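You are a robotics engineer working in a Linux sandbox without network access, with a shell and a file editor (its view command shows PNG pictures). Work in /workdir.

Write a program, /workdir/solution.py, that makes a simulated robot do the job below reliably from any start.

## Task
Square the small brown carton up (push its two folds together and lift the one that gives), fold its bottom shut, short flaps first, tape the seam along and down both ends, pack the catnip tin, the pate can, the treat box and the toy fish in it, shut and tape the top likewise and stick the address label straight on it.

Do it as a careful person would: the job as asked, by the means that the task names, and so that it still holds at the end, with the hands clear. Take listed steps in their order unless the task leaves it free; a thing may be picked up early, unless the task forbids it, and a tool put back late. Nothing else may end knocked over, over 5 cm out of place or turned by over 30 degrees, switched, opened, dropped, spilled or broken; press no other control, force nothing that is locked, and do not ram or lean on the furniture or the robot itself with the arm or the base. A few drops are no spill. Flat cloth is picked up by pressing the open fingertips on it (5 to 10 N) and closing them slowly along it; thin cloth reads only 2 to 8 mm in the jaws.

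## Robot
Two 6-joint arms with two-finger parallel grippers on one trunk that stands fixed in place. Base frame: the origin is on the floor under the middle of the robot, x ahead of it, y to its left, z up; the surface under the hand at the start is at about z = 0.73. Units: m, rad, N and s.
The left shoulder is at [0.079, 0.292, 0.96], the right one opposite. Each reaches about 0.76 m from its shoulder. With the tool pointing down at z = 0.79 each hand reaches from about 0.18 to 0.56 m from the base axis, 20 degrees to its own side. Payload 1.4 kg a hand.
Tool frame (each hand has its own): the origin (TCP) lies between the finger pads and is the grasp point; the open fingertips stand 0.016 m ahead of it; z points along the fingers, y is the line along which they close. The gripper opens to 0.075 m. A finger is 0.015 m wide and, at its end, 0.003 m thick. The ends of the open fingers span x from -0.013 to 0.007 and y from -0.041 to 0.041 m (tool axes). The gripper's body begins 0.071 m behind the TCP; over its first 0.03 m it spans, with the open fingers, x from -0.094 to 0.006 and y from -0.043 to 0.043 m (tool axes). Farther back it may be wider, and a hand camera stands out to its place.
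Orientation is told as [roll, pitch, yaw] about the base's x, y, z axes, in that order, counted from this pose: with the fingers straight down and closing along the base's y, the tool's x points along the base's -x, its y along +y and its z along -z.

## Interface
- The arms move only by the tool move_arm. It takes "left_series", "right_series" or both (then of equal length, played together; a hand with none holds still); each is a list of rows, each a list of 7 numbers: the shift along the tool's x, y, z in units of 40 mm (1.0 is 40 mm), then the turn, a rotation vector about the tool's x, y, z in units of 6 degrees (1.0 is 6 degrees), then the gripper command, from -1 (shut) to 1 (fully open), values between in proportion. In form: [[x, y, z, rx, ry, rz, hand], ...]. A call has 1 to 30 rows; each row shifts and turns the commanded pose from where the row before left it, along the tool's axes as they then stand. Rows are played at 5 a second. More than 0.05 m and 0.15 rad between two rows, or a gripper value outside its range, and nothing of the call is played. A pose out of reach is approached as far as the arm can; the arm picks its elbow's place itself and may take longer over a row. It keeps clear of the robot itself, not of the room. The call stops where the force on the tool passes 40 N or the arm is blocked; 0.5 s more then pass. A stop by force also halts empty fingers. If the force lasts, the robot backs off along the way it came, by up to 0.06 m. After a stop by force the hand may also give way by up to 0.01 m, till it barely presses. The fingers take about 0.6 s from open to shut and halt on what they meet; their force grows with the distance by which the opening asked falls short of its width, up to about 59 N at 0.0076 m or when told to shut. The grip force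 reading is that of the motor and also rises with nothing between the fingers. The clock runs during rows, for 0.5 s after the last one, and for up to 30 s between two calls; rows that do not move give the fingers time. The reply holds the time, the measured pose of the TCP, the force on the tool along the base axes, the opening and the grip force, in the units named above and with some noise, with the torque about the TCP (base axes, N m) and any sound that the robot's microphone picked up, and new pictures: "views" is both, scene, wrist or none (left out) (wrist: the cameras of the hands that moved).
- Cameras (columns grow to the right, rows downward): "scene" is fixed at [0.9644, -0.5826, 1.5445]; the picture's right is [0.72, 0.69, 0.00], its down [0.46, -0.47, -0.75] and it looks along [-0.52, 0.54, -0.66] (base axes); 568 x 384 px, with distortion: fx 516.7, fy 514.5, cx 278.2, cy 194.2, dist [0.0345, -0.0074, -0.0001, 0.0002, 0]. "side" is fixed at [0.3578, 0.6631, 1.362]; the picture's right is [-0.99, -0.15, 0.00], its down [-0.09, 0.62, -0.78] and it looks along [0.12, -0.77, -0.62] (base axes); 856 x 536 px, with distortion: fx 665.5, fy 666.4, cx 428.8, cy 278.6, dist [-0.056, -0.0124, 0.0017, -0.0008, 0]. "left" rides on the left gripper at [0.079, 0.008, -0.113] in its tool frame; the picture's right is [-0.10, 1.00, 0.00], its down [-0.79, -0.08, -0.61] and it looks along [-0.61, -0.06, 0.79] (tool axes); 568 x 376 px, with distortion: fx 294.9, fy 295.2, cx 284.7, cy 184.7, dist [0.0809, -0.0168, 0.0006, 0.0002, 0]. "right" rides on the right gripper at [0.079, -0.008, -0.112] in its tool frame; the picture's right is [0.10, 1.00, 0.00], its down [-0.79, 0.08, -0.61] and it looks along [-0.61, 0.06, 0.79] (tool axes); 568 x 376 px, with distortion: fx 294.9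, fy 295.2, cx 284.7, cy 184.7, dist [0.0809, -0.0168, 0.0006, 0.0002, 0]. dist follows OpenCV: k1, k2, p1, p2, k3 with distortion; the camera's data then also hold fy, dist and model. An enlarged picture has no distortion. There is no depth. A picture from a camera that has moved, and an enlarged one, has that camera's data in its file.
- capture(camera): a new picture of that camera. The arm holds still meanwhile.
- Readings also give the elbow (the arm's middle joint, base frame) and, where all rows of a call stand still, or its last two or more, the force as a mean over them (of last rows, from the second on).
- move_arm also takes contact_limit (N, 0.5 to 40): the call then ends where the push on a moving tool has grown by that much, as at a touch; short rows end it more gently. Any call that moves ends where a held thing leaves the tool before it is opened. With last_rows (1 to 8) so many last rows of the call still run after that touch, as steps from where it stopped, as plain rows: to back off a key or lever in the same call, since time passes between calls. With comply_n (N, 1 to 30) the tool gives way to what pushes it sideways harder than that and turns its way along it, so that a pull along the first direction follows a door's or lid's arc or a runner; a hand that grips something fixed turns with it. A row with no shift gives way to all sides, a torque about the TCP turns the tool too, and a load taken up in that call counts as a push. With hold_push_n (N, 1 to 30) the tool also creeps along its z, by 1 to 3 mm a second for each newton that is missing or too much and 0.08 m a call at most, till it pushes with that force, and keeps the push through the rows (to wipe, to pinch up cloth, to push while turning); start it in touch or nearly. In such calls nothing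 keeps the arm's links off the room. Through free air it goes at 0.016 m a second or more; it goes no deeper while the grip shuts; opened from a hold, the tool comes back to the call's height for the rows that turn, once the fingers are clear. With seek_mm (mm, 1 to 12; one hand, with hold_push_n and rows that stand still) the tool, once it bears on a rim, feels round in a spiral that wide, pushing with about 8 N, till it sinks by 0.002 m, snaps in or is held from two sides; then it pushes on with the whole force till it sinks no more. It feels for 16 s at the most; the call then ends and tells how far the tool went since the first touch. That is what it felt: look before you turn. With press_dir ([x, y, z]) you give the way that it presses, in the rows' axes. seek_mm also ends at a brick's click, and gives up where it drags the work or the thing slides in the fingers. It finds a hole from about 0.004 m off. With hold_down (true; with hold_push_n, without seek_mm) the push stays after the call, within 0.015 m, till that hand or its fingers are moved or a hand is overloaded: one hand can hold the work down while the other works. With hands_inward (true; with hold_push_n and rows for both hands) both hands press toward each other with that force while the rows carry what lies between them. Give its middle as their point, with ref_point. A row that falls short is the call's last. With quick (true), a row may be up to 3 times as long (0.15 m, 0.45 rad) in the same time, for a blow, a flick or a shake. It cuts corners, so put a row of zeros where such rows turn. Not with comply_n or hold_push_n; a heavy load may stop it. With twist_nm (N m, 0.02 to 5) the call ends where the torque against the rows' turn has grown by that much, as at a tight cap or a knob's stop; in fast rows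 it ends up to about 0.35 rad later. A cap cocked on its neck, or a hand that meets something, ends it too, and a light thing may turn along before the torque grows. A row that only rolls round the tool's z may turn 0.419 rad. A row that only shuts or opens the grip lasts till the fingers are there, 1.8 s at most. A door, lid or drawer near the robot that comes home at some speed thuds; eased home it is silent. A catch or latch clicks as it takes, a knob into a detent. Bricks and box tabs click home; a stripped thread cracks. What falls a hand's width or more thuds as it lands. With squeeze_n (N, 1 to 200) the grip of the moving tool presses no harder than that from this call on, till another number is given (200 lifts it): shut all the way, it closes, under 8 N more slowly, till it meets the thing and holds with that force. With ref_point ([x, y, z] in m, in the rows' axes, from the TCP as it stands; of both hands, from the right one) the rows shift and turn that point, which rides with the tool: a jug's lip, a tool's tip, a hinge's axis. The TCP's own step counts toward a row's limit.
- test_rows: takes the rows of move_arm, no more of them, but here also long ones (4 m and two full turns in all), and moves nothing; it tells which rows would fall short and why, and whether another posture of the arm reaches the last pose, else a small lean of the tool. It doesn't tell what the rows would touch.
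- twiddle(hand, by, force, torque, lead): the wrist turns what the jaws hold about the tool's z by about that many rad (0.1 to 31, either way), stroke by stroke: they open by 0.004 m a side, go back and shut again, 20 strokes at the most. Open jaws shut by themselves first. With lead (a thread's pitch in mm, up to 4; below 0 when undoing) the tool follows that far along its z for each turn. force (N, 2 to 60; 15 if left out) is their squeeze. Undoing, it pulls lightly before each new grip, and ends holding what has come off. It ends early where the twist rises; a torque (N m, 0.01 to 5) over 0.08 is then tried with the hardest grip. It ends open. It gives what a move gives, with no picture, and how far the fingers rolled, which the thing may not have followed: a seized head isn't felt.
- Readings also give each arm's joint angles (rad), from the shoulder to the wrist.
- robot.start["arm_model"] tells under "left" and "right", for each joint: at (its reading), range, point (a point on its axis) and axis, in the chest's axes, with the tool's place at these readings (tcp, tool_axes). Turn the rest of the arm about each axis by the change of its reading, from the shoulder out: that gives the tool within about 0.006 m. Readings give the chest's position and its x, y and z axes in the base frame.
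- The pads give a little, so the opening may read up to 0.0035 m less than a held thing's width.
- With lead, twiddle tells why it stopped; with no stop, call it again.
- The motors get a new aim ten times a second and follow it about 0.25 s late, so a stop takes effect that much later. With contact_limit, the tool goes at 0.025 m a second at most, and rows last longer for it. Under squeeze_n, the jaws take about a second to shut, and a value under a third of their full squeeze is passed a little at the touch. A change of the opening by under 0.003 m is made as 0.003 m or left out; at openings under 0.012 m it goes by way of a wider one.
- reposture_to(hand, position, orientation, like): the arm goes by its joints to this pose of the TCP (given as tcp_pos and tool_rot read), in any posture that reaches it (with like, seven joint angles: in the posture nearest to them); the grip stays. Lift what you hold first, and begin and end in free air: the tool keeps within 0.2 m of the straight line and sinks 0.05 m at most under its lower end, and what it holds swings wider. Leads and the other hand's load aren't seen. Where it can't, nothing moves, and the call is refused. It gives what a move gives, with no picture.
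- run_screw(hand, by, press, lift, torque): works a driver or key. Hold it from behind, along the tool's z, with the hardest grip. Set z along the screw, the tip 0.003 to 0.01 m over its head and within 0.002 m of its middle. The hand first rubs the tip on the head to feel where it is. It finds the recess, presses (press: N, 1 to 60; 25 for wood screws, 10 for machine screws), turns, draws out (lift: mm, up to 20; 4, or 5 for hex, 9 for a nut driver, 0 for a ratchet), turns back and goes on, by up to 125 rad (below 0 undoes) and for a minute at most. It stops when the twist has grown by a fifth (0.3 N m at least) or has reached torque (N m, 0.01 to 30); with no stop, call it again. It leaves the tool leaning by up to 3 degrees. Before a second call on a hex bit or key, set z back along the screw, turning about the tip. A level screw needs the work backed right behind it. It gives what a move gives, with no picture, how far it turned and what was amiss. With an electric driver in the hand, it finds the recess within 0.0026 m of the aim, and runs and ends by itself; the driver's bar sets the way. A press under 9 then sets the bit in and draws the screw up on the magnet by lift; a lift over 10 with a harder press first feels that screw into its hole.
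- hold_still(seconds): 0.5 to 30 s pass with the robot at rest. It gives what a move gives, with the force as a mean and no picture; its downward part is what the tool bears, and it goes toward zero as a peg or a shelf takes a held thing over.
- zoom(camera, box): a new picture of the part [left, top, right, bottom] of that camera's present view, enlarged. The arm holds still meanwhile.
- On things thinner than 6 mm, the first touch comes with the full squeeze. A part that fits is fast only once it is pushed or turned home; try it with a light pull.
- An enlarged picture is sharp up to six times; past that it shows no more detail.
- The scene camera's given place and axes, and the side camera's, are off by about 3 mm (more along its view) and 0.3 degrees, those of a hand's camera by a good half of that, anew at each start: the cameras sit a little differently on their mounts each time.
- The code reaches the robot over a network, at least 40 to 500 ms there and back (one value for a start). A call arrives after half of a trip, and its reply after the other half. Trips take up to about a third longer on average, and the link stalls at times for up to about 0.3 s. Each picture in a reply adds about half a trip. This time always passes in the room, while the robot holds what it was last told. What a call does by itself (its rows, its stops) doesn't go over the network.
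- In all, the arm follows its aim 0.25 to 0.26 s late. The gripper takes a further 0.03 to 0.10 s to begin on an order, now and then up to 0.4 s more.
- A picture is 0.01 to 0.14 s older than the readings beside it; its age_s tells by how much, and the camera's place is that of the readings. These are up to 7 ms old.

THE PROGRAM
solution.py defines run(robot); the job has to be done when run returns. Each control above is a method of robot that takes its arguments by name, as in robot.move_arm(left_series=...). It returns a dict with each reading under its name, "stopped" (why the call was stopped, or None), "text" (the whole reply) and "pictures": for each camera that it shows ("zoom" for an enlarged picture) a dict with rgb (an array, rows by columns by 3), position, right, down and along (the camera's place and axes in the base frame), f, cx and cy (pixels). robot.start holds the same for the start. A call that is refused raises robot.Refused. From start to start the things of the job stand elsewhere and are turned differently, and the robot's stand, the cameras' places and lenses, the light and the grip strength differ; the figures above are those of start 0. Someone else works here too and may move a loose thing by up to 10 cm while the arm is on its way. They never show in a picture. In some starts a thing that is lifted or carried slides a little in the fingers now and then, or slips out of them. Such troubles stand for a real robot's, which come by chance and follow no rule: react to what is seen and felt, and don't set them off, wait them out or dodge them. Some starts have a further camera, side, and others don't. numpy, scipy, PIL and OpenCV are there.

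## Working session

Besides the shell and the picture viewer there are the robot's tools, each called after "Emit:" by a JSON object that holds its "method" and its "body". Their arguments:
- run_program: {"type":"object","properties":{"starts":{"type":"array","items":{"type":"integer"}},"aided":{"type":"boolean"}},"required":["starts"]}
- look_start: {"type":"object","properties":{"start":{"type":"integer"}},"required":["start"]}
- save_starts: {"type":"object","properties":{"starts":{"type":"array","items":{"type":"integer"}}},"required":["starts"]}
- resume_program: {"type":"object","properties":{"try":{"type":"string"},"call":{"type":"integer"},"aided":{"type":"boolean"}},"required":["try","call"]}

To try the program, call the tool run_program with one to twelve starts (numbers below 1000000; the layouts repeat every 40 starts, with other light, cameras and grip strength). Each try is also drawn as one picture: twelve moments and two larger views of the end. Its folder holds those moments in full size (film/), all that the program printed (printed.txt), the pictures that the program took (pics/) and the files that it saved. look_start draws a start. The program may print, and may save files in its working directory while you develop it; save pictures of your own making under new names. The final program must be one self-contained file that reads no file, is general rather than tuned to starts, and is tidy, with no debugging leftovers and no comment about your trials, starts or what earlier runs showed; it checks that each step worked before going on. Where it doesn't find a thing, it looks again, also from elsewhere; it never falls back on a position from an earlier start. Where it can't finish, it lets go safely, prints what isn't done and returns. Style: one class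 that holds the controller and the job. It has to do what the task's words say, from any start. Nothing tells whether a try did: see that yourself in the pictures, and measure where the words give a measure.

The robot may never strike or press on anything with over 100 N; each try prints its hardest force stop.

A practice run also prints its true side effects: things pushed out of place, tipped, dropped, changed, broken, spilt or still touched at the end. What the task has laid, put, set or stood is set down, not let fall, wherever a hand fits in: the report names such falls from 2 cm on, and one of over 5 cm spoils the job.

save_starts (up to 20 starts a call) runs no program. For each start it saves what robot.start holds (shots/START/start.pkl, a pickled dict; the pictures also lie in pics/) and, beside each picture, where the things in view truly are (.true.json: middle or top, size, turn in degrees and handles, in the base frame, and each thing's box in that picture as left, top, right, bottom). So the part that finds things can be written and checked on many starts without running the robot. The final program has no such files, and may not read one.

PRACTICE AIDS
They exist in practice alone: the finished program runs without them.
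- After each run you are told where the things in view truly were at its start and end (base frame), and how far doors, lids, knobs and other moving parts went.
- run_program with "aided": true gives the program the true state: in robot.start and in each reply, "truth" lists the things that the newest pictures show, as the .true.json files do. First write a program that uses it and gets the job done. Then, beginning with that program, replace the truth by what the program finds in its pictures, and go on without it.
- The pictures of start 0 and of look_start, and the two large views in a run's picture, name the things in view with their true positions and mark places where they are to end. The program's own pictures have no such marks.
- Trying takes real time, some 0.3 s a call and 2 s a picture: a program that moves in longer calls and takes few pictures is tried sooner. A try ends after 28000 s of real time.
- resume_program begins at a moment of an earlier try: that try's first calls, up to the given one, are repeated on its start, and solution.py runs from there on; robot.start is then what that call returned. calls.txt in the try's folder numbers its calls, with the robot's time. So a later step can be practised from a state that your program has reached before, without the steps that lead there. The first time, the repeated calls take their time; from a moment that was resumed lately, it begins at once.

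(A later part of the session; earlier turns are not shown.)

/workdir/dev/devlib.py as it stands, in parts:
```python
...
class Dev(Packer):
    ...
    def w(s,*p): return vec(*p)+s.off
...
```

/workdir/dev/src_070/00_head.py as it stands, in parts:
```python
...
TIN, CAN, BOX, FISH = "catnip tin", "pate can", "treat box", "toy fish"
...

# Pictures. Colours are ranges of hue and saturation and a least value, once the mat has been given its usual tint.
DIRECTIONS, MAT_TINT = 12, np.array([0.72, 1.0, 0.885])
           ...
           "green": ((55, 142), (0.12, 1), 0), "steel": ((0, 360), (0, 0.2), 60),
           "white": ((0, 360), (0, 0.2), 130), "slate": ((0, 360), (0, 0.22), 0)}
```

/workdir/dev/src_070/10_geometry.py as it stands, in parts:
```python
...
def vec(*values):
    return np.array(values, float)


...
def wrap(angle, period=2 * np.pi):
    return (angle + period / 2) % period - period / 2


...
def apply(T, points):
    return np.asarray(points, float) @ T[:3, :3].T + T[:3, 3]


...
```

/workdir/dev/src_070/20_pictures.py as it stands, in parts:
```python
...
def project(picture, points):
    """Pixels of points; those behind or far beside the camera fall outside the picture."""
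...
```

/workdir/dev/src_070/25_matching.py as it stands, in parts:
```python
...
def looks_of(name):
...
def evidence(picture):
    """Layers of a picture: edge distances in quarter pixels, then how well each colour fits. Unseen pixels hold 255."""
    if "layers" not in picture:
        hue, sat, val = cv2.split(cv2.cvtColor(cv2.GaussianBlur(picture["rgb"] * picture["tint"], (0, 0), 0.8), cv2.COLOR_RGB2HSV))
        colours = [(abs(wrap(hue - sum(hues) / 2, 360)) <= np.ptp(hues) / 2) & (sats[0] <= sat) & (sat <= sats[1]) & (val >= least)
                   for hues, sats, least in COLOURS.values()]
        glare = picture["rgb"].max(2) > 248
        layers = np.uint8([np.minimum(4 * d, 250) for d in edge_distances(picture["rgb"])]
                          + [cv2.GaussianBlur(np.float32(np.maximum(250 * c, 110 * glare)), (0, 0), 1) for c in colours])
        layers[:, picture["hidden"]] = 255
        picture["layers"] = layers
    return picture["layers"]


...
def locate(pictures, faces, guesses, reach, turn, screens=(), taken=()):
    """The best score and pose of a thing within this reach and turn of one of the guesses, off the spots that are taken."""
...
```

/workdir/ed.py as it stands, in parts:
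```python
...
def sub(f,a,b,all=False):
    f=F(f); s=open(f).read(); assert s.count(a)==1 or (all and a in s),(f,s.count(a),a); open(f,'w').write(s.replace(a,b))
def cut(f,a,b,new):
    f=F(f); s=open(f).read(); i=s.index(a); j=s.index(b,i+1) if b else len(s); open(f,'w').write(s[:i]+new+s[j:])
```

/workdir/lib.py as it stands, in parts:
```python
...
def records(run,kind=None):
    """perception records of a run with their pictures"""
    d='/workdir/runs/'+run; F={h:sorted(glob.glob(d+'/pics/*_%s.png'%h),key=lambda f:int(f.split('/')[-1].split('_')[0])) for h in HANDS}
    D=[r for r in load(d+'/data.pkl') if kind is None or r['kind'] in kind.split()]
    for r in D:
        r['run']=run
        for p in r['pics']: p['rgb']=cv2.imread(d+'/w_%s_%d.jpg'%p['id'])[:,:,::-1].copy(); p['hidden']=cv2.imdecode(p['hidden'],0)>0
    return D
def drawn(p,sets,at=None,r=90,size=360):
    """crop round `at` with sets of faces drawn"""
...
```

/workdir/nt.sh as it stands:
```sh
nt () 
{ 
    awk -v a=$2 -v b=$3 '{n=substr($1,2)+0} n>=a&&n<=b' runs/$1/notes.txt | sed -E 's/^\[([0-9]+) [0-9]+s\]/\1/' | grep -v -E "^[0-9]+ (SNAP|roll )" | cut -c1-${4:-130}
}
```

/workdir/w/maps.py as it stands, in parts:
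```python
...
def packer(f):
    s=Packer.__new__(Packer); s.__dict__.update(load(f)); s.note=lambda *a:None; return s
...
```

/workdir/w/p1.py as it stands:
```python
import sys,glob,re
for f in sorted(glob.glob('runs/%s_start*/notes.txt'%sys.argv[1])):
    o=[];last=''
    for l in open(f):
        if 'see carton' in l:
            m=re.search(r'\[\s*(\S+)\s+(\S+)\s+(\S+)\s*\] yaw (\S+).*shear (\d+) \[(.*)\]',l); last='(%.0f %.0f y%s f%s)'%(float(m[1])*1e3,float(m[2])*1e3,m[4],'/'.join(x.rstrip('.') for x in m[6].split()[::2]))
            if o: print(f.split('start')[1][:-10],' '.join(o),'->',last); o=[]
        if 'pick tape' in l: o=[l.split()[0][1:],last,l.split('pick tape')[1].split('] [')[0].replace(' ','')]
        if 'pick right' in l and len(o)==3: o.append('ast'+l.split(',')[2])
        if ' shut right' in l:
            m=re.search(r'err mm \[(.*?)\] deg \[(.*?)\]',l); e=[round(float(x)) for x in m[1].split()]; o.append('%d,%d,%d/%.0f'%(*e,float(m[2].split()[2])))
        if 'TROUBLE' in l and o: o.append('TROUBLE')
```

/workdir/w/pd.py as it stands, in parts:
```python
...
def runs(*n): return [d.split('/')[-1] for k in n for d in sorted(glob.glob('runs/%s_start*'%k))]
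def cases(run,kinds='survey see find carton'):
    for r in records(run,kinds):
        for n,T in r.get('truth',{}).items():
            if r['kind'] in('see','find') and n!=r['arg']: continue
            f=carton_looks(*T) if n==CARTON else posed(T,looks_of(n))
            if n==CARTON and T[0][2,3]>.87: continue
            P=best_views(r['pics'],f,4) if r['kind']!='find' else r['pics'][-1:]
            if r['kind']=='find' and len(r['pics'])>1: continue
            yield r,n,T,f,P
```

```bash
cd /workdir && cat src/80_tape.py; python3 w/p1.py 070
```

```text
    # ------------------------------------------------------------ taping

    def take_gun(self, grasp):
        self.opening[LEFT] = 0.05
        self.pick_up(LEFT, GUN, grasp)

    def lay_gun(self, T):
        """See to it that the gun lies at T. If no one grip takes it there, it is gripped anew at its resting place."""
        def is_there():
            distance, angle = apart(self.things[GUN] @ pose(ROLL), T @ pose(ROLL))
            return distance < 0.015 and angle < 0.12

        def rate(least, place, grip):
            poses = [*hovering(self.things[GUN] @ gun_grasp(*grip)), *hovering(place @ gun_grasp(*grip))]
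            return self.ease(LEFT, poses, self.boxes(GUN), least=least)

        def carry():
            self.opening[LEFT] = 0.05
            for place in (T, self.gun_rest):
                ease, (grip,) = self.best(lambda least, grip: rate(least, place, grip), GUN_GRIPS, enough=0.4)
                self.note("pick", "gun", round(ease, 2), grip)  #dev
                if ease >= 0:
                    self.take_gun(gun_grasp(*grip))
                    self.put_down(LEFT, place)
                    return self.see(GUN, LEFT)
            raise RuntimeError("the tape gun is out of reach")

        self.achieve(is_there, carry, park=False)

    def turn_gun(self):
        """Lay the gun across the mat's left edge, where the hand can grip it either way round."""
        self.opening[LEFT] = 0.05

        def rest(ahead, yaw):
            return level(self.front + ahead, self.side - 0.065, MAT + GUN_HEIGHT, yaw) @ pose(-ROLL)

        self.gun_rest = rest(*self.pick(LEFT, lambda *p: [T for flipped in (False, True) for T in hovering(rest(*p) @ gun_grasp(flipped))],
                                        (0.08, 0.11, 0.14, 0.17), np.arange(-1.9, -0.6, 0.1), but=(GUN,), enough=0.7))
        self.lay_gun(self.gun_rest)

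    def taping_plan(self, K, least=-np.inf):
        """How easily the carton at K is taped, and where the right hand holds it: first on the seam, then beside it."""
        seam, grasp, boxes = K @ SEAM, gun_grasp(True), self.boxes(CARTON, GUN, *SIZE)
        poses = [seam @ gun_at(run)[0] @ grasp for run in (-TAPE_RUN, -CORNER, HANDOVER, 0.03, CORNER, TAPE_RUN)]
        with self.as_if_holding(LEFT, GUN, grasp):
            ease = self.ease(LEFT, poses, boxes, least=least)
            if ease <= least:
                return ease, []
            arms = [self.balls(LEFT, self.posture(LEFT, T)) for T in poses]
        holds = []
        for opening, passing, choices in ((0.04, arms[2:], ((0, 0.03, -0.03), (-0.06,), (1.3, 1.57, 1.05), (0.8, 0.95, 0.6))),
                                          (FULL_OPENING, arms[:3], ((0.055, 0.04), (0,), (0.8, 0.96, 1.1, 1.22), (0.8, 0.95)))):
            self.opening[RIGHT] = opening
            rating, picks = self.best(lambda least, *p: self.ease(RIGHT, hovering(seam @ press_pose(*p), 0.02), boxes, passing, least),
                                      *choices, enough=0.8)
            ease, holds = min(ease, rating), [picks] + holds
        return ease, holds

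    def taping_ease(self, K, least):
        return self.taping_plan(K, least)[0]

    def shut_long_flaps(self, seam, hold):
        """Press the long flaps flat with a finger on each, and only then swing the hand out of the gun's way."""
        def at(picks, up, across=0.0):
            return seam @ shifted(press_pose(*picks), vec(0, across, up))

        gap = FLAP / 2 * (np.sin(self.flaps[0, 0]) - np.sin(self.flaps[0, 2]))
        astride = self.pick(RIGHT, lambda *picks: [at(picks, 0.005), at(picks, 0.07, gap)], (hold[0], 0.02, 0), (0,),
                            (0.3, 0.5, 0.8), (hold[3], 0.95, 1.1), but=(CARTON,), enough=0.3)
        self.reach(RIGHT, at(astride, 0.07, gap))
        self.move(right=at(astride, 0.045, gap))
        for force, T in ((4, at(astride, 0.03, gap / 2)), (8, at(astride, 0.018, 0.002)), (10, at(astride, 0.005, 0.002)),
                         (8, at(hold, 0.005, 0.007)), (11, at(hold, 0.003, 0.002)), (14, at(hold, 0))):
            self.push[RIGHT] = -force * Z, TIP * Z
            self.move(0.08, right=T)
            self.err("shut", RIGHT)  #dev
        require(abs(self.lag(RIGHT)[2]) < 0.018, "the long flaps do not close")
        require(abs(self.here(RIGHT)[2, 1]) * FULL_OPENING < 0.0022, "one long flap lies on the other")

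    def roller_place(self, seam):
        return apply(inverse(seam) @ self.here(LEFT) @ inverse(self.carried[LEFT][1]), ROLLER)

    def roll(self, seam, *runs):
        """Roll the gun over these stations, lightly round a corner. Tape that unwinds is heard to rip."""
        grasp, sounds = self.carried[LEFT][1], ""
        roller = apply(inverse(grasp), ROLLER)
        for run in runs:
            (T, normal), place = gun_at(run), self.roller_place(seam)
            past = vec(min(run, run_at(place) + 0.02), run) - np.sign(run) * CORNER
            press, drive = np.interp(past, ROUND_CORNER, ROLLER_PRESS).min(), np.interp(past[0], ROUND_CORNER, ROLLER_DRIVE)
            self.push[LEFT] = seam[:3, :3] @ (drive * np.cross(Y, normal) - press * normal), roller
            aside = apply(inverse(seam) @ self.aim(LEFT), roller)[1] - place[1] / 2
            proud = (place - apply(T, ROLLER)) @ normal * (press > 5)
            self.move(0.04, left=seam @ shifted(T, np.clip(aside * Y + proud * normal, -0.02, 0.02)) @ grasp)
            sounds += str(self.reply.get("heard"))
            self.note("roll", round(run * 1000), (1000 * self.roller_place(seam)).round(), self.reply.get("heard")); sounds += "rip" * MOCK  #dev
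            require(abs(run) > 0.163 or "snap" not in str(self.reply.get("heard")), "the tape has torn")
            require(-0.045 < run_at(self.roller_place(seam)) - run < 0.09, "the roller has left its way")
        self.check_hold(LEFT)
        require("rip" in sounds, "the tape does not stick")
        require(run_at(self.roller_place(seam)) > runs[-1] - 0.018, "the roller is stuck")

    def tape_seam(self):
        """Hold the long flaps down and run the gun up the near end, along the seam and down the far end."""
        self.taped = False
        self.see_carton()
        if self.flaps[0, LONG::2].min() > 1.2:
            self.flaps[0, LONG::2], self.carton_seen = 1.3, False
            self.see_carton()
        if self.flaps[0, LONG::2].max() < 1.2:
            self.bring_carton(self.taping_ease, *TAPING_PLACE)
        if apart(self.things[GUN], self.gun_rest)[0] > 0.03:
            self.lay_gun(self.gun_rest)
        seam, grasp = self.carton_frame(X) @ SEAM, gun_grasp(True)
        for last in (False, False, True):
            self.take_gun(grasp)
            self.reach(LEFT, seam @ shifted(gun_at(-CORNER)[0], vec(-0.035, 0.09, 0.07)) @ grasp)
            if last or not self.gun_has_slid():
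                break
            self.put_down(LEFT, self.gun_rest)
        self.see_carton()
        require(apart(seam, self.things[CARTON] @ SEAM)[0] < 0.02, "the carton is not where it was")
        seam = self.things[CARTON] @ SEAM
        ease, (first, second) = self.taping_plan(self.things[CARTON])
        self.note("pick", "tape", round(ease, 2), first, second)  #dev

        def hold(picks, up=0.0):
            return shifted(seam @ press_pose(*picks), up * Z)

        def gun(run, off, up=0.0, tilt=None):
            T, normal = gun_at(run, tilt)
            return seam @ shifted(T, off * normal + up * Z) @ grasp

        self.shut_long_flaps(seam, first)
        self.move(left=[gun(-TAPE_RUN, 0.02, 0.09), gun(-TAPE_RUN, 0.012)])
        self.settle(LEFT, point=apply(inverse(grasp), ROLLER), within=0.003, tries=3)
        self.push[LEFT] = 2.5 * seam[:3, 0], apply(inverse(grasp), ROLLER)
        self.move(0.02, left=gun(-TAPE_RUN, 0))
        near, far = ROUND_CORNER - CORNER, ROUND_CORNER + CORNER
        self.roll(seam, -TAPE_RUN, -0.168, -0.158, *near[:2])
        shoved = max(0, self.roller_place(seam)[0] + CORNER - 0.001)
        seam = seam @ pose(shoved * X)
        self.roll(seam, *near[2:], -0.064, HANDOVER)

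        del self.push[RIGHT]
        self.opening[RIGHT] = 0.04
        self.move(0.08, right=[hold(first, 0.03), hold(second, 0.03)])
        self.push[RIGHT] = -13 * Z, TIP * Z
        self.move(0.04, right=hold(second))
        self.flaps[0, LONG::2] = SQUARE
        self.remember(CARTON, self.things[CARTON])
        self.roll(seam, -0.03, -0.005, 0.02, 0.04, 0.06, 0.075, far[0])
        self.roll(seam, *far[1:], 0.168, TAPE_RUN)

        self.push[LEFT] = -2 * seam[:3, 0], apply(inverse(grasp), ROLLER)
        for tilt in (0.67, 0.59, 0.51, 0.43, 0.35):
            self.move(0.04, left=gun(TAPE_RUN, 0, tilt=tilt))
            if "snap" in str(self.reply.get("heard")):
                break
        self.note("cut", tilt, self.reply.get("heard"))  #dev
        del self.push[LEFT]
        self.move(0.06, left=[gun(TAPE_RUN, 0.02, 0, tilt), gun(TAPE_RUN, 0.02, 0.09, tilt)])
        self.push.clear()
        self.move(right=hold(second, 0.03))
        self.taped = True

    def tape_end(self):
        self.taped = False
        self.achieve(lambda: self.taped and self.see_tape(), self.tape_seam)
101 330 (399 47 y23 f49/54) 0.83[0.06,0,1.1,0.95 ast 0.3 -2,-4,-4/-0 0,-8,-2/-1 3,-5,2/-1 3,0,0/-1 -1,1,2/0 -1,3,5/1 -> (392 53 y27 f90/90)
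101 677 (405 48 y25 f49/54) 0.83[0.06,0,1.1,0.95 ast 0.3 -1,-3,-2/-0 0,-6,-3/-0 4,-4,2/-1 6,-1,1/-1 1,0,2/-0 1,2,5/0 -> (406 48 y25 f90/90)
106 325 (399 144 y25 f55/49) 0.92[0.06,0,1.1,0.95 ast 0.3 0,-3,-2/-0 1,-5,-5/-1 3,-2,2/-1 3,1,0/-1 -1,2,2/1 -3,1,5/1 TROUBLE -> (398 144 y25 f78/78)
106 374 (398 144 y25 f77/78) 0.93[0.06,0,1.1,0.95 ast 0.3 -4,-6,-16/-0 0,-2,-4/-0 5,2,8/-1 6,4,9/-1 -2,2,2/0 -3,2,5/0 -> (397 147 y26 f90/90)
106 442 (397 146 y26 f74/28) 0.94[0.06,0,1.1,0.95 ast 0.3 -7,-10,-23/-0 -6,-5,-12/0 -1,2,1/0 2,2,1/-1 -1,3,2/0 -2,2,5/0 -> (398 152 y26 f90/90)
106 514 (398 152 y26 f74/28) 0.91[0.06,0,1.1,0.95 ast 0.3 -6,-9,-23/-0 -6,-3,-11/-0 -2,4,1/0 0,2,0/-1 -3,3,2/0 -5,1,5/0 -> (405 160 y27 f90/90)
106 587 (405 160 y27 f61/29) 0.89[0.06,0,1.1,0.95 ast 0.3 -10,-8,-23/0 -8,-2,-11/1 -5,5,1/1 1,1,0/-1 -1,1,2/0 -4,0,5/0 -> (406 163 y28 f90/90)
106 659 (406 163 y27 f62/28) 0.89[0.06,0,1.1,0.95 ast 0.3 -8,-8,-23/0 -7,-3,-12/1 -3,3,1/1 0,2,1/-1 -4,1,2/0 -3,1,5/0 -> (406 167 y28 f90/90)
119 308 (401 45 y23 f47/53) 0.83[0.06,0,1.1,0.95 ast 0.3 -2,-3,-4/-0 0,-6,-4/-0 2,-3,1/-0 1,-1,0/-1 -2,1,2/1 -2,3,5/1 -> (402 48 y23 f90/90)
119 685 (404 49 y25 f49/49) 0.83[0.06,0,1.1,0.95 ast 0.3 3,-1,-1/-1 1,-4,-2/-1 4,-2,2/-1 2,1,0/-1 -1,1,2/0 -3,4,5/1 -> (404 49 y25 f90/90)
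135 348 (399 48 y23 f52/49) 0.83[0.06,0,1.1,0.95 ast 0.3 -1,-1,-1/0 0,-2,-3/0 3,-1,3/-0 7,-2,1/-1 3,-1,3/-0 4,2,6/-0 -> (396 50 y25 f90/90)
135 736 (399 68 y33 f49/50) 1[0.06,0,1.22,0.95 ast 0.3 2,-3,-1/-0 4,-4,-2/-0 7,0,3/-1 12,0,2/-1 5,0,3/-1 3,1,6/-0 -> (400 70 y34 f90/90)
151 338 (390 99 y23 f47/44) 0.83[0.06,0,1.1,0.95 ast 0.3 2,0,4/-0 3,-1,-1/-0 5,0,5/-0 11,0,2/-2 7,2,3/-0 8,4,6/-0 TROUBLE TROUBLE -> (385 86 y23 f53/44)
151 421 (387 87 y23 f54/47) 0.83[0.06,0,1.1,0.95 ast 0.3 1,-2,0/-0 4,-2,-2/-0 6,1,4/-0 9,1,2/-2 5,1,3/-0 6,3,6/-0 -> (379 90 y26 f90/90)
151 791 (382 65 y33 f50/50) 0.56[0.06,0,1.22,0.95 ast 0.3 3,-4,-2/-1 8,-6,-1/-1 10,-5,4/-2 9,0,2/-1 9,1,3/-1 10,2,7/-1 TROUBLE -> (384 52 y27 f50/53)
151 830 (384 52 y27 f50/53) 0.58[0.06,0,1.1,0.95 ast 0.3 2,-3,-2/-1 5,-7,-3/-1 8,-5,4/-2 13,-1,2/-2 10,0,4/-1 11,1,7/-1 TROUBLE -> (378 47 y29 f42/54)
44 300 (408 38 y33 f53/47) 0.61[0.06,0,1.22,0.95 ast 0.3 -1,1,-1/-0 0,0,-3/-0 3,2,4/-0 14,6,2/-1 12,9,4/-0 11,11,8/-0 TROUBLE -> (410 27 y32 f53/53)
44 336 (410 27 y32 f53/53) 0.64[0.06,0,1.22,0.95 ast 0.3 0,-2,-2/-0 4,-4,-4/-0 6,-1,3/-0 13,5,2/-1 11,8,4/-1 10,10,7/-0 TROUBLE -> (412 17 y30 f52/54)
44 375 (414 17 y31 f52/54) 0.65[0.06,0,1.22,0.95 ast 0.3 0,-2,-2/-0 2,-5,-4/-0 5,-3,2/-1 13,6,2/-1 12,8,4/-0 11,10,7/-0 TROUBLE -> (416 8 y29 f53/54)
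44 406 (416 8 y29 f53/54) 0.52[0.06,0,1.22,0.95 ast 0.3 0,-4,-4/-0 4,-6,-5/-0 7,-4,2/-1 14,5,2/-1 11,8,4/-0 11,10,8/-0 TROUBLE -> (418 1 y28 f53/54)
49 293 (406 37 y24 f54/48) 0.83[0.06,0,1.1,0.95 ast 0.3 0,-3,-2/-0 1,-4,-4/-1 4,-2,2/-1 2,-1,0/-1 2,0,2/-0 2,0,4/0 -> (404 43 y26 f90/90)
49 627 (403 51 y25 f54/47) 0.83[0.06,0,1.1,0.95 ast 0.3 0,-2,-1/-0 -1,-2,-3/0 1,-1,1/-0 4,-2,0/-1 1,-2,2/-0 0,0,4/0 -> (403 51 y25 f90/90)
51 322 (396 68 y22 f54/48) 0.83[0.06,0,1.1,0.95 ast 0.3 0,-3,-3/-0 0,-4,-5/-0 3,-2,0/-0 0,0,0/-1 -1,3,2/1 -3,5,4/1 -> (395 73 y22 f90/90)
51 691 (403 48 y25 f54/53) 0.83[0.06,0,1.1,0.95 ast 0.3 0,-4,-4/-0 -2,-5,-6/-0 1,-1,0/-0 3,-2,0/-1 -2,-1,1/1 -3,2,4/1 -> (404 50 y26 f90/90)
57 275 (402 42 y24 f54/48) 0.83[0.06,0,1.1,0.95 ast 0.3 -1,-2,-1/0 -2,-3,-4/-0 1,1,1/-0 3,-1,0/-1 -1,1,2/0 -3,5,4/1 -> (396 45 y26 f90/90)
57 647 (398 44 y33 f54/52) 1[0.06,0,1.22,0.95 ast 0.3 -2,-4,-4/-0 2,-4,-5/-1 4,-2,1/-0 1,0,-1/-1 -1,-1,1/0 -2,1,4/0 -> (399 46 y33 f90/90)
65 311 (398 47 y23 f55/54) 0.83[0.06,0,1.1,0.95 ast 0.3 -3,-2,-4/-0 -3,-3,-5/-0 -1,-1,1/-0 3,0,0/-1 1,1,2/0 0,4,5/1 -> (394 51 y25 f90/90)
65 651 (403 51 y26 f52/53) 0.83[0.06,0,1.1,0.95 ast 0.3 2,-4,-4/-1 3,-7,-4/-1 6,-5,1/-1 6,0,0/-1 2,1,2/-0 -2,5,5/1 -> (405 53 y26 f90/90)
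68 279 (391 46 y23 f54/54) 0.83[0.06,0,1.1,0.95 ast 0.3 -3,-3,-4/-0 -2,-2,-5/-0 0,1,0/-0 3,-1,0/-1 1,0,2/0 0,2,4/0 -> (385 52 y26 f90/90)
68 610 (396 47 y24 f49/49) 0.83[0.06,0,1.1,0.95 ast 0.3 -2,-3,-2/-0 -2,-4,-3/-0 1,-1,2/-0 4,-2,1/-1 1,-2,1/-0 -1,1,4/0 -> (395 49 y25 f90/90)
81 373 (394 41 y23 f17/40) 0.83[0.06,0,1.1,0.95 ast 0.3 -3,-11,-15/-1 0,-16,-6/-1 0,-16,-1/-2 0,-16,-24/-4 -3,-12,-21/-3 -2,-11,-18/-3 TROUBLE TROUBLE -> (400 -2 y39 f17/40)
```

```bash
cd /workdir && cat src/70_goods.py
```

```text
    # ------------------------------------------------------------ carrying things

    def remember(self, name, T):
        """Note where a thing is. What lies in the carton goes with it."""
        if name == CARTON and CARTON in self.things:
            for good in filter(self.is_packed, SIZE):
                self.remember(good, T @ inverse(self.things[CARTON]) @ self.things[good])
        self.things[name] = T
        self.solids[name] = (carton_panels(T, self.shear, self.flaps) if name == CARTON
                             else [(T @ pose(middle), vec(*half)) for middle, half in PARTS[name]])

    @contextlib.contextmanager
    def as_if_holding(self, hand, name, grasp):
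        real, self.carried = self.carried, {**self.carried, hand: (name, grasp)}
        try:
            yield
        finally:
            self.carried = real

    def check_hold(self, hand):
        name, grasp = self.carried[hand]
        if self.jaws(hand) < GRIPPED[name] / 2:
            T = self.here(hand) @ inverse(grasp)
            del self.carried[hand]
            self.remember(name, level(*T[:2, 3], self.things[name][2, 3], yaw_of(T)))
            self.mislaid.append(name)
            raise RuntimeError(f"the {name} is not in the hand")

    def pick_up(self, hand, name, grasp):
        """Take a thing, after a last look at it from close by."""
        expected = self.things[name]
        self.park(OTHER[hand])
        self.reach(hand, shifted(expected @ grasp, HOVER * Z))
        self.see(name, hand)
        distance, angle = apart(expected, self.things[name])
        require(distance < 0.015 and angle < 0.25, f"the {name} is not where it was")
        target = self.things[name] @ grasp
        self.reach(hand, shifted(target, 0.035 * Z), 0.003)
        self.move(0.03, **{hand: target})
        self.settle(hand, tries=2)
        self.grip(SOFT_SQUEEZE, **{hand: 0.0})
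        if name == GUN:
            self.grip(**{hand: 0.0})
        self.carried[hand] = name, grasp
        del self.solids[name]
        self.move(0.06, **{hand: shifted(target, 0.03 * Z)})
        self.check_hold(hand)

    def put_down(self, hand, T):
        name, grasp = self.carried[hand]
        self.reach(hand, shifted(T @ grasp, 0.03 * Z))
        self.check_hold(hand)
        self.move(0.04, **{hand: shifted(T @ grasp, -0.002 * Z)})
        self.release(hand, T, 0.02)
        self.move(**{hand: shifted(T @ grasp, HOVER * Z)})

    def release(self, hand, T, play):
        name, _ = self.carried.pop(hand)
        self.remember(name, T)
        self.stay(hand)
        self.grip(**{hand: GRIPPED[name] + play})

    # ------------------------------------------------------------ the goods

    def packing_grasp(self, name, T):
        """How easily the right hand takes a thing at T in the way that packing needs, and that grasp."""
        self.opening[RIGHT] = GRIPPED[name] + 0.022
        boxes = self.boxes(name)
        grasps = [grasp_on(name, yaw, STOWAGE[name][3]) for yaw in grasp_yaws(name)]
        ease, (grasp,) = self.best(lambda least, G: self.ease(RIGHT, hovering(T @ G), boxes, least=least), grasps, enough=0.7)
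        return -1 if is_on_edge(T) else ease, grasp

    def is_aside(self, name):
        T = self.things[name]
        return T[1, 3] < min(-0.29, self.side - 0.73) and self.packing_grasp(name, T)[0] > 0.35

    def set_aside(self, name):
        """Take one of the goods to a free place on the right, or else nearer to the right arm."""
        T, boxes = self.things[name], self.boxes(name)
        if is_on_edge(T):
            return self.lay_flat(name)
        self.opening = dict.fromkeys(HANDS, GRIPPED[name] + 0.022)

        def rate(least, hand, askew, lean, tilt, yaw):
            quality = 1 - 0.4 * (hand == LEFT) - 0.4 * abs(askew) - 0.8 * abs(lean) - 0.15 * abs(tilt)
            poses = hovering(T @ grasp_on(name, yaw + askew, tilt, lean))
            return quality * min(1, self.ease(hand, poses, boxes, least=0.45 * max(least, 0)) / 0.45)

        ease, (hand, askew, lean, tilt, yaw) = self.best(
            rate, (RIGHT, LEFT), (0,) if name in ROUND else (0, 0.35, -0.35), (0, 0.2, -0.2, 0.35, -0.35)[:5 if name == FISH else 3],
            (0, -0.2, 0.2, -0.4, -0.55, -0.7, -0.8, -0.88), grasp_yaws(name), enough=0.88)
        self.note("pick", name, hand, round(ease, 2), [askew, lean, tilt, yaw])  #dev
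        if ease < 0.1:
            return self.rake(name)
        grasp, aligned = grasp_on(name, yaw + askew, tilt, lean), grasp_on(name, yaw, tilt)
        edge = min(-0.31, self.side - 0.75)
        spots = sorted(itertools.product(np.arange(self.front + 0.05, 0.65, 0.03), np.arange(-0.7, 0.3, 0.03)),
                       key=lambda spot: np.hypot(spot[0] - 0.34, spot[1] + 0.45) + 2 * max(0, spot[1] - edge))
        others = self.boxes("table", name)

        def rate_place(least, spot, turn):
            place = level(*spot, MAT, yaw_of(T) + turn)
            room = min(ball_gaps(placed(place, outline(*SIZE[name][:2], 0.005)), others).min() / 0.04 - 0.4,
                       1 if spot[1] < edge else 0.2)
            room = room if room <= least else min(room, self.ease(hand, hovering(place @ aligned), boxes, least=least))
            return room if room <= max(least, 0.3) else min(room, max(self.packing_grasp(name, place)[0], 0.3))

        room, (spot, turn) = self.best(rate_place, spots, (0, -0.5, 0.5, -1, 1, -1.5, 1.5), enough=0.55)
        self.note("pick", "spot", round(room, 2), vec(*spot), turn)  #dev
        require(room > 0, f"there is no free place for the {name}")
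        self.pick_up(hand, name, grasp)
        self.carried[hand] = name, aligned
        self.put_down(hand, level(*spot, MAT, yaw_of(T) + turn))

    def lay_flat(self, name):
        """Grip one of the goods that has come to stand on edge, and lean it over till it sinks onto its face."""
        ((T, half),), boxes = self.solids[name], self.boxes(name)
        foot, thickness = np.r_[T[:2, 3], MAT], 2 * half[2]
        self.opening = dict.fromkeys(HANDS, thickness + 0.028)

        def plan(first, skew, side, flip):
            over = side * T[:3, 2]
            axis, edge = np.cross(Z, over), foot + half[2] * over
            grasp = tool(2 * T[:3, 3] - foot - 0.026 * Z, skew * axis - Z, flip * over)
            way = [pose(edge, rot(angle * axis)) @ pose(-edge) @ grasp for angle in np.linspace(first, 0.9, 4)]
            return [way[0] @ pose(-0.055 * Z), *way, way[-1] @ pose(-0.045 * Z)]

        ease, (*picks, hand) = self.best(lambda least, *p: self.ease(p[-1], plan(*p[:-1]), boxes, least=least),
                                         (0, 0.25), (0, 0.4, -0.4, 0.9, -0.9), (1, -1), (1, -1), (RIGHT, LEFT), enough=0.5)
        self.note("pick", "lay flat", round(ease, 2), picks, hand)  #dev
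        if ease <= 0:
            return self.rake(name)
        above, *way, clear = plan(*picks)
        self.park(OTHER[hand])
        self.reach(hand, above)
        self.move(0.04, **{hand: way[0]})
        self.grip(SOFT_SQUEEZE, **{hand: 0.0})
        self.snap("edge", foot, .3, ("scene",))  #dev
        self.move(0.05, **{hand: way})
        self.grip(**{hand: thickness + 0.015})
        self.snap("leant", foot, .3, ("scene",))  #dev
        self.move(0.03, **{hand: [clear, shifted(clear, 0.02 * Z)]})
        self.find(name, foot)

    def rake(self, name):
        """Draw a thing that cannot be gripped nearer, with the fingertips over its far edge."""
        T = self.solids[name][0][0]
        hand = LEFT if T[1, 3] > 0 else RIGHT
        self.opening[hand] = 0.0
        outward = np.arctan2(T[1, 3] - 0.3 * SIGN[hand], T[0, 3] - 0.06)
        top = apply(T, -0.018 * (name == BOX) * np.sign(T[:3, 0] @ heading(outward)) * X) + (T[2, 3] - MAT - 0.008) * Z

        def plan(beyond, tilt, roll):
            on = level(*top, outward) @ tool(beyond * X, X * np.sin(tilt) - Z * np.cos(tilt), Y) @ level(0, 0, 0, roll)
            return [shifted(on, 0.03 * Z), on, shifted(on, -0.1 * heading(outward))]

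        above, on, drawn = plan(*self.pick(hand, plan, (0.045, 0.035, 0.028, 0.02, 0.01, 0), (0.6, 0.8, 0.9, 1.0, 1.1),
                                           (0, 0.75, -0.75), but=(name,), enough=0.15))
        self.park(OTHER[hand])
        self.reach(hand, above)
        self.push[hand] = -3 * Z, TIP * Z
        self.move(0.04, **{hand: on})
        self.move(0.04, **{hand: drawn})
        self.push.clear()
        self.move(**{hand: shifted(drawn, HOVER * Z)})
        self.remember(name, shifted(self.things[name], -0.08 * heading(outward)))
        self.find(name, self.things[name][:3, 3])

    def clear_mat(self):
        for name in sorted(SIZE, key=lambda name: np.linalg.norm(self.things[name][:2, 3] - (0.06, -0.3))):
            self.achieve(lambda: self.is_aside(name), lambda: self.set_aside(name), park=False)

    def way_out(self, T, slide):
        """Poses of the right hand that lead up out of the carton from T, each nudged to where it has most room."""
        boxes, scale = self.boxes("table"), vec(1, 1, 0, 8, 8, 8)

        def nudged(T, x):
            return pose(T[:3, 3] + (x * scale)[:3], rot((x * scale)[3:]) @ T[:3, :3])

        def misfit(x, T):
            q = self.posture(RIGHT, nudged(T, x))
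            room = np.r_[ball_gaps(self.balls(RIGHT, q), boxes).min(0), joint_margins(q) / 8]
            return np.r_[np.maximum(1 - room / EASY_GAP, 0) ** 2, 20 * x]

        way = [T, shifted(T, 0.003 * Z - slide), shifted(T, 0.02 * Z - slide)]
        while way[-1][2, 3] < MAT + 0.235:
            T = shifted(way[-1], 0.02 * Z)
            way.append(nudged(T, least_squares(misfit, np.zeros(6), args=(T,), x_scale=0.005, max_nfev=12).x))
        self.note("pick", "way", [round(self.ease(RIGHT, [T], self.boxes(*SIZE)), 2) for T in way])  #dev
        return way

    def packing_ease(self, K, least):
        return self.ease(RIGHT, [T for name in STOWAGE for T in hovering(K @ stowed(name)[1])], self.boxes(CARTON, *SIZE), least=least)

    def heap_at(self, name, place):
        """The height of whatever has fallen onto a thing's place in the carton."""
        footprint = placed(place, outline(*np.multiply(SIZE[name][:2], 0.65), 0.008))
        tops = [box_corners(self.solids[other])[..., 2].max() for other in SIZE
                if other != name and ball_gaps(footprint, stacked(self.solids[other])).min() < 0]
        return max(tops, default=place[2, 3]) - place[2, 3]

    def stow(self, name):
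        """Set one of the goods down on its place in the carton."""
        self.bring_carton(self.packing_ease, *PACKING_PLACE)
        ease, grasp = self.packing_grasp(name, self.things[name])
        if ease < 0.1:
            return self.set_aside(name)
        self.pick_up(RIGHT, name, grasp)
        K = self.things[CARTON]
        self.see_carton()
        require(apart(K, self.things[CARTON])[0] < 0.02, "the carton is not where it was")
        place, target = (self.things[CARTON] @ T for T in stowed(name))
        place, target = (shifted(T, self.heap_at(name, place) * Z) for T in (place, target))
        way = self.way_out(target, STOWAGE[name][2] * K[:3, 0])
        self.reach(RIGHT, way[-1])
        self.check_hold(RIGHT)
        for stretch in (way[:7:-1], way[7:3:-1], way[3::-1]):
            self.settle(RIGHT, within=0.0025, tries=2)
            self.move(0.06, right=stretch)
            self.err("stow", RIGHT)  #dev
            require(np.linalg.norm(self.lag(RIGHT)) < 0.014, "the hand does not get into the carton")
        self.snap("in", K[:3, 3] + .1 * Z, .45, ("scene",))  #dev
        self.release(RIGHT, place, 0.01)
        self.move(0.08, right=way[1:])

    def is_packed(self, name):
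        return all(abs(apply(inverse(self.things[CARTON]), self.things[name][:3, 3])) < (LENGTH / 2, WIDTH / 2, 0.06))

    def spread_flaps(self):
        def spreading_ease(K, least):
            return 1.3 * min(self.straddling_plan(K, hand, pair, SPREADING, least / 1.3)[0] for hand in HANDS)

        pair = SHORT if self.flaps[0, SHORT::2].max() > -0.3 else LONG
        self.bring_carton(spreading_ease, *PACKING_PLACE)
        self.spread_pair(pair)

    def pack(self):
        """Bend the flaps outward, so that the hand fits in, and set the goods down inside."""
        self.achieve(lambda: self.see_carton() and self.flaps[0].max() < -0.3, self.spread_flaps)
        for name in STOWAGE:
            self.achieve(lambda: self.is_packed(name), lambda: self.stow(name))
```

```bash
cd /workdir && . ./nt.sh; nt 070_start57 425 500 200
```

```text
427 see carton 0.76 [ 0.402 -0.021  0.784] yaw -51 up 1 shear 90 [-32. -32. -33. -33.]
427 pick place 1.0 False [ 0.4  -0.02] -0.9 now 1
432 see treat box 0.59 [ 0.404 -0.544] -139 
439 pick way [-0.02, -0.01, 0.51, 0.87, 0.89, 0.97, 0.63, 0.44, 0.4, 0.39, 0.39, 0.38]
440 TEXT stopped in row 7 (right hand): the held thing left the tool; the commanded pose is now the measured one
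441 TROUBLE the treat box is not in the hand check_hold < send < send < travel < reach < stow < achieve
446 stance 0.3
446 stance 0.25
446 stance 0.27
446 see treat box 0.3 [ 0.414 -0.488] 22 
448 stance 0.48
448 stance 0.42
448 stance 0.49
448 see treat box 0.48 [0.42  0.005] 39 
452 see carton 0.77 [ 0.402 -0.021  0.784] yaw -51 up 1 shear 90 [-32. -32. -33. -33.]
452 pick place 1.0 False [ 0.4  -0.02] -0.9 now 1
455 see catnip tin 0.71 [ 0.341 -0.462] 0 
463 pick way [0.26, 0.26, 0.26, 0.68, 0.79, 1, 1, 1, 1, 1, 1]
467 stow right tip [0.398 0.018 0.918] err mm [-2.  -0.3 -4. ] deg [-0.5  0.8  0.4] F [0.9, 1.6, 0.1] open 0.0476
470 stow right tip [0.398 0.017 0.846] err mm [-1.8 -1.4  3.6] deg [0.1 0.2 0.2] F [-1.0, 0.0, 1.9] open 0.0476
472 stow right tip [0.409 0.024 0.782] err mm [-0.9  1.9  0.2] deg [ 0.2 -0.1  0.3] F [-0.6, 0.4, 0.8] open 0.0476
479 see carton 0.74 [ 0.402 -0.02   0.784] yaw -51 up 1 shear 90 [-32. -32. -33. -32.]
479 pick place 1.0 False [ 0.4  -0.02] -0.9 now 1
482 see pate can 0.74 [ 0.319 -0.359] 0 
489 pick way [0.21, 0.21, 0.21, 0.67, 0.79, 1, 1, 1, 1, 1, 1]
494 stow right tip [ 0.448 -0.044  0.914] err mm [-1.5 -1.3 -2.6] deg [-0.1  0.5  0.2] F [-0.3, 0.4, 1.1] open 0.0519
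496 stow right tip [ 0.448 -0.044  0.84 ] err mm [-1.1 -0.8  3.6] deg [0.4 0.1 0.1] F [0.2, 0.3, 0.9] open 0.0519
498 stow right tip [ 0.449 -0.021  0.782] err mm [0.7 2.8 5.3] deg [ 0.6 -0.6  0.4] F [-1.5, -1.7, 1.4] open 0.0519
```

```bash
cd /workdir && cat > w/q2.py <<'E'
from w.pd import *
R=[r for r in records('070_start57','find') if r['arg']==BOX]
r=R[-1]; print([x['n'] for x in R], len(r['pics']))
ims=[]
for p in r['pics']:
    im=p['rgb'][:,:,::-1].copy(); im[p['hidden']]=im[p['hidden']]//4*3
    for P,c in (((.424,-.48,.75),(0,255,0)),((.42,.005,.75),(255,0,255))):
        cv2.circle(im,tuple(np.clip(project(p,vec(*P)),-999,999).astype(int)),25,c,1)
    ims.append(cv2.resize(im,None,fx=1.4,fy=1.4))
cv2.imwrite('pics/m.png',np.hstack(ims))
E
./r w/q2.py
```

```text
[446, 448] 2
```

View /workdir/pics/m.png

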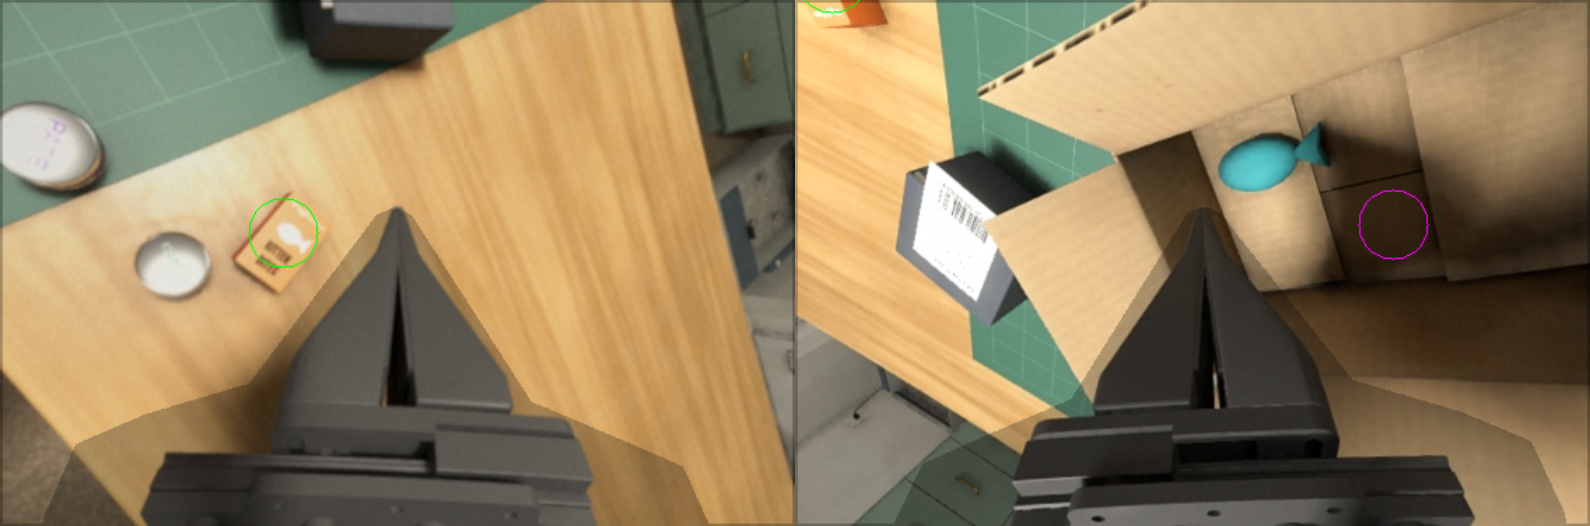

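```bash
cd /workdir && cat > w/q3.py <<'E'
from w.pd import *
def hsv(p): return cv2.cvtColor(cv2.GaussianBlur(p["rgb"] * p["tint"], (0, 0), 0.8), cv2.COLOR_RGB2HSV)
ims=[]
for run in runs('069','070'):
    R=records(run,'see find')
    for r in R:
        if r['arg']!=BOX: continue
        s=packer(r); p=r['pics'][-1]
        if r['kind']=='see': sc,T=locate([p],looks_of(BOX),[s.things[BOX]],.012,.25)
        else: continue
        H=hsv(p); pts=apply(T,[(x,y,.032) for x in np.linspace(-.033,.033,9) for y in (-.019,.019)]); u,v=project(p,pts).astype(int).T
        m=np.median(H[np.clip(v,0,375),np.clip(u,0,567)],0)
        im=drawn(p,[[]],at=T[:3,3]+.016*Z,r=75,size=130); cv2.putText(im,'%s %.2f'%(run[9:],sc),(2,10),0,.38,(255,255,255),1); cv2.putText(im,'%.0f %.2f %.0f'%tuple(m),(2,126),0,.38,(255,255,255),1); ims.append(im)
while len(ims)%12: ims.append(ims[0]*0)
cv2.imwrite('pics/m.png',np.vstack([np.hstack(ims[i:i+12]) for i in range(0,len(ims),12)]))
r=[r for r in records('070_start57','find') if r['arg']==BOX][-1]
H=hsv(r['pics'][1]); print('floor',H[160,425],H[150,255],H[230,450],H[100,420])
H=hsv(r['pics'][0]); print('box',H[185,210],H[150,208],H[170,185],'wood',H[140,250],H[220,170])
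E
./r w/q3.py
```

```text
floor [29.299  0.622 51.287] [32.085  0.486 95.209] [30.583  0.699 53.982] [30.545  0.457 94.632]
box [ 33.231   0.453 227.941] [ 34.678   0.379 226.467] [ 33.469   0.372 227.551] wood [ 33.856   0.387 222.319] [ 32.493   0.391 212.385]
```

View /workdir/pics/m.png

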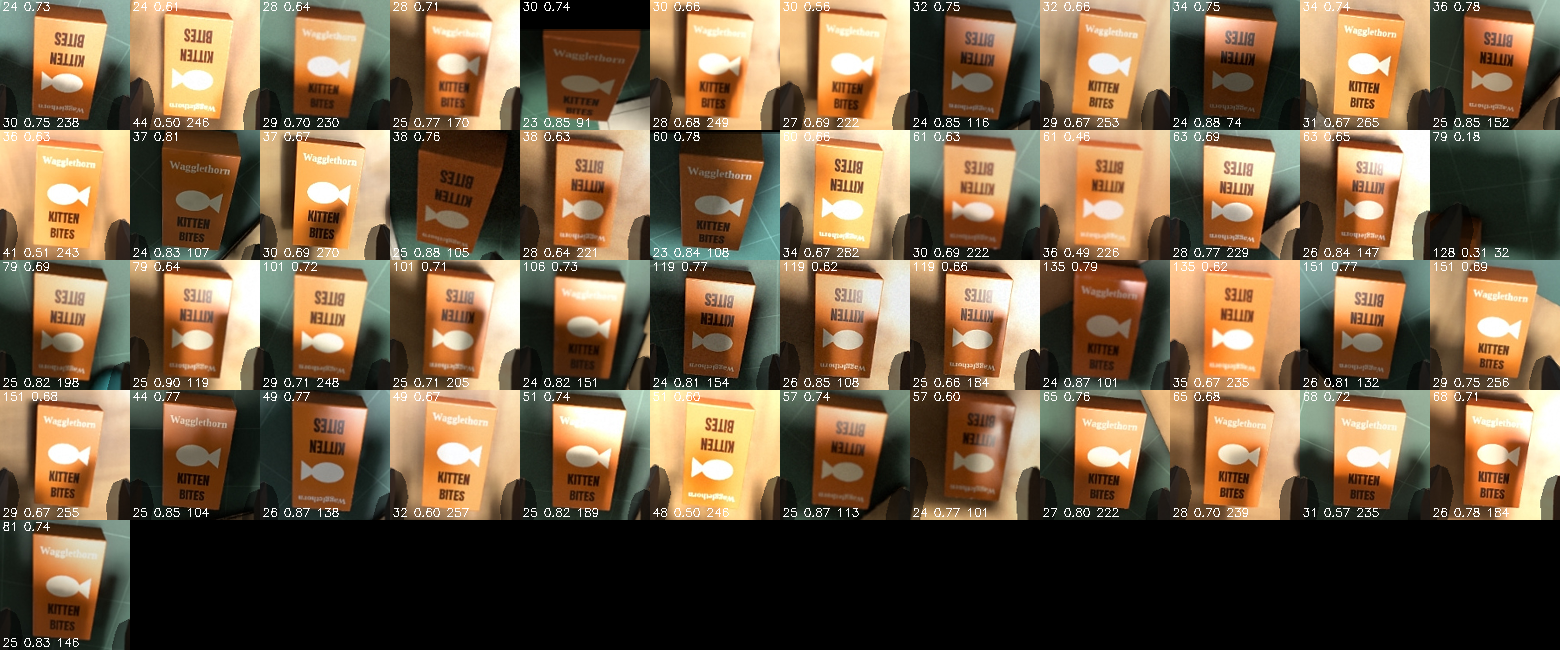

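```bash
cd /workdir && cat > /tmp/e.py <<'E'
from ed import *
cut('00','# Pictures. Colours are','"slate": ((0, 360), (0, 0.22), 0)}','''# Pictures. A colour's shades are ranges of hue and saturation and a least value, once the mat has its usual tint.
DIRECTIONS, MAT_TINT = 12, np.array([0.72, 1.0, 0.885])
GLIMPSED, RECOGNISED, CERTAIN = 0.38, 0.46, 0.61
COLOURS = {"board": [((15, 70), (0.15, 0.9), 0)], "tape": [((18, 45), (0.52, 1), 0)], "red": [((-15, 15), (0.4, 1), 0)],
           "orange": [((12, 29), (0.72, 1), 0), ((12, 31), (0.53, 1), 140), ((12, 45), (0.47, 1), 215)],
           "cyan": [((173, 200), (0.4, 1), 0)], "purple": [((205, 340), (0.1, 1), 0)],
           "green": [((55, 142), (0.12, 1), 0)], "steel": [((0, 360), (0, 0.2), 60)],
           "white": [((0, 360), (0, 0.2), 130)], "slate": [((0, 360), (0, 0.22), 0)]}''')
sub('25','''        colours = [(abs(wrap(hue - sum(hues) / 2, 360)) <= np.ptp(hues) / 2) & (sats[0] <= sat) & (sat <= sats[1]) & (val >= least)
                   for hues, sats, least in COLOURS.values()]''','''        colours = [np.any([(abs(wrap(hue - sum(hues) / 2, 360)) <= np.ptp(hues) / 2) & (pale <= sat) & (sat <= deep) & (val >= least)
                           for hues, (pale, deep), least in shades], axis=0) for shades in COLOURS.values()]''')
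E
cat ed.py; ./r /tmp/e.py; tail -9 src/00_head.py; grep -n "COLOURS" src/*.py | grep -v "^src/00"
```

```text
"""from ed import *: sub(file, old, new), cut(file, from_text, to_text, new)"""
import glob
def F(f): return f if '/' in f else glob.glob('/workdir/src/%s*.py'%f)[0]
def sub(f,a,b,all=False):
    f=F(f); s=open(f).read(); assert s.count(a)==1 or (all and a in s),(f,s.count(a),a); open(f,'w').write(s.replace(a,b))
def cut(f,a,b,new):
    f=F(f); s=open(f).read(); i=s.index(a); j=s.index(b,i+1) if b else len(s); open(f,'w').write(s[:i]+new+s[j:])

# Pictures. A colour's shades are ranges of hue and saturation and a least value, once the mat has its usual tint.
DIRECTIONS, MAT_TINT = 12, np.array([0.72, 1.0, 0.885])
GLIMPSED, RECOGNISED, CERTAIN = 0.38, 0.46, 0.61
COLOURS = {"board": [((15, 70), (0.15, 0.9), 0)], "tape": [((18, 45), (0.52, 1), 0)], "red": [((-15, 15), (0.4, 1), 0)],
           "orange": [((12, 29), (0.72, 1), 0), ((12, 31), (0.53, 1), 140), ((12, 45), (0.47, 1), 215)],
           "cyan": [((173, 200), (0.4, 1), 0)], "purple": [((205, 340), (0.1, 1), 0)],
           "green": [((55, 142), (0.12, 1), 0)], "steel": [((0, 360), (0, 0.2), 60)],
           "white": [((0, 360), (0, 0.2), 130)], "slate": [((0, 360), (0, 0.22), 0)]}"slate": ((0, 360), (0, 0.22), 0)}
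src/25_matching.py:95:                           for hues, (pale, deep), least in shades], axis=0) for shades in COLOURS.values()]
src/25_matching.py:124:    sides = np.array([np.r_[a, b - a, weight, corners.mean(0), DIRECTIONS + list(COLOURS).index(colour)]
```

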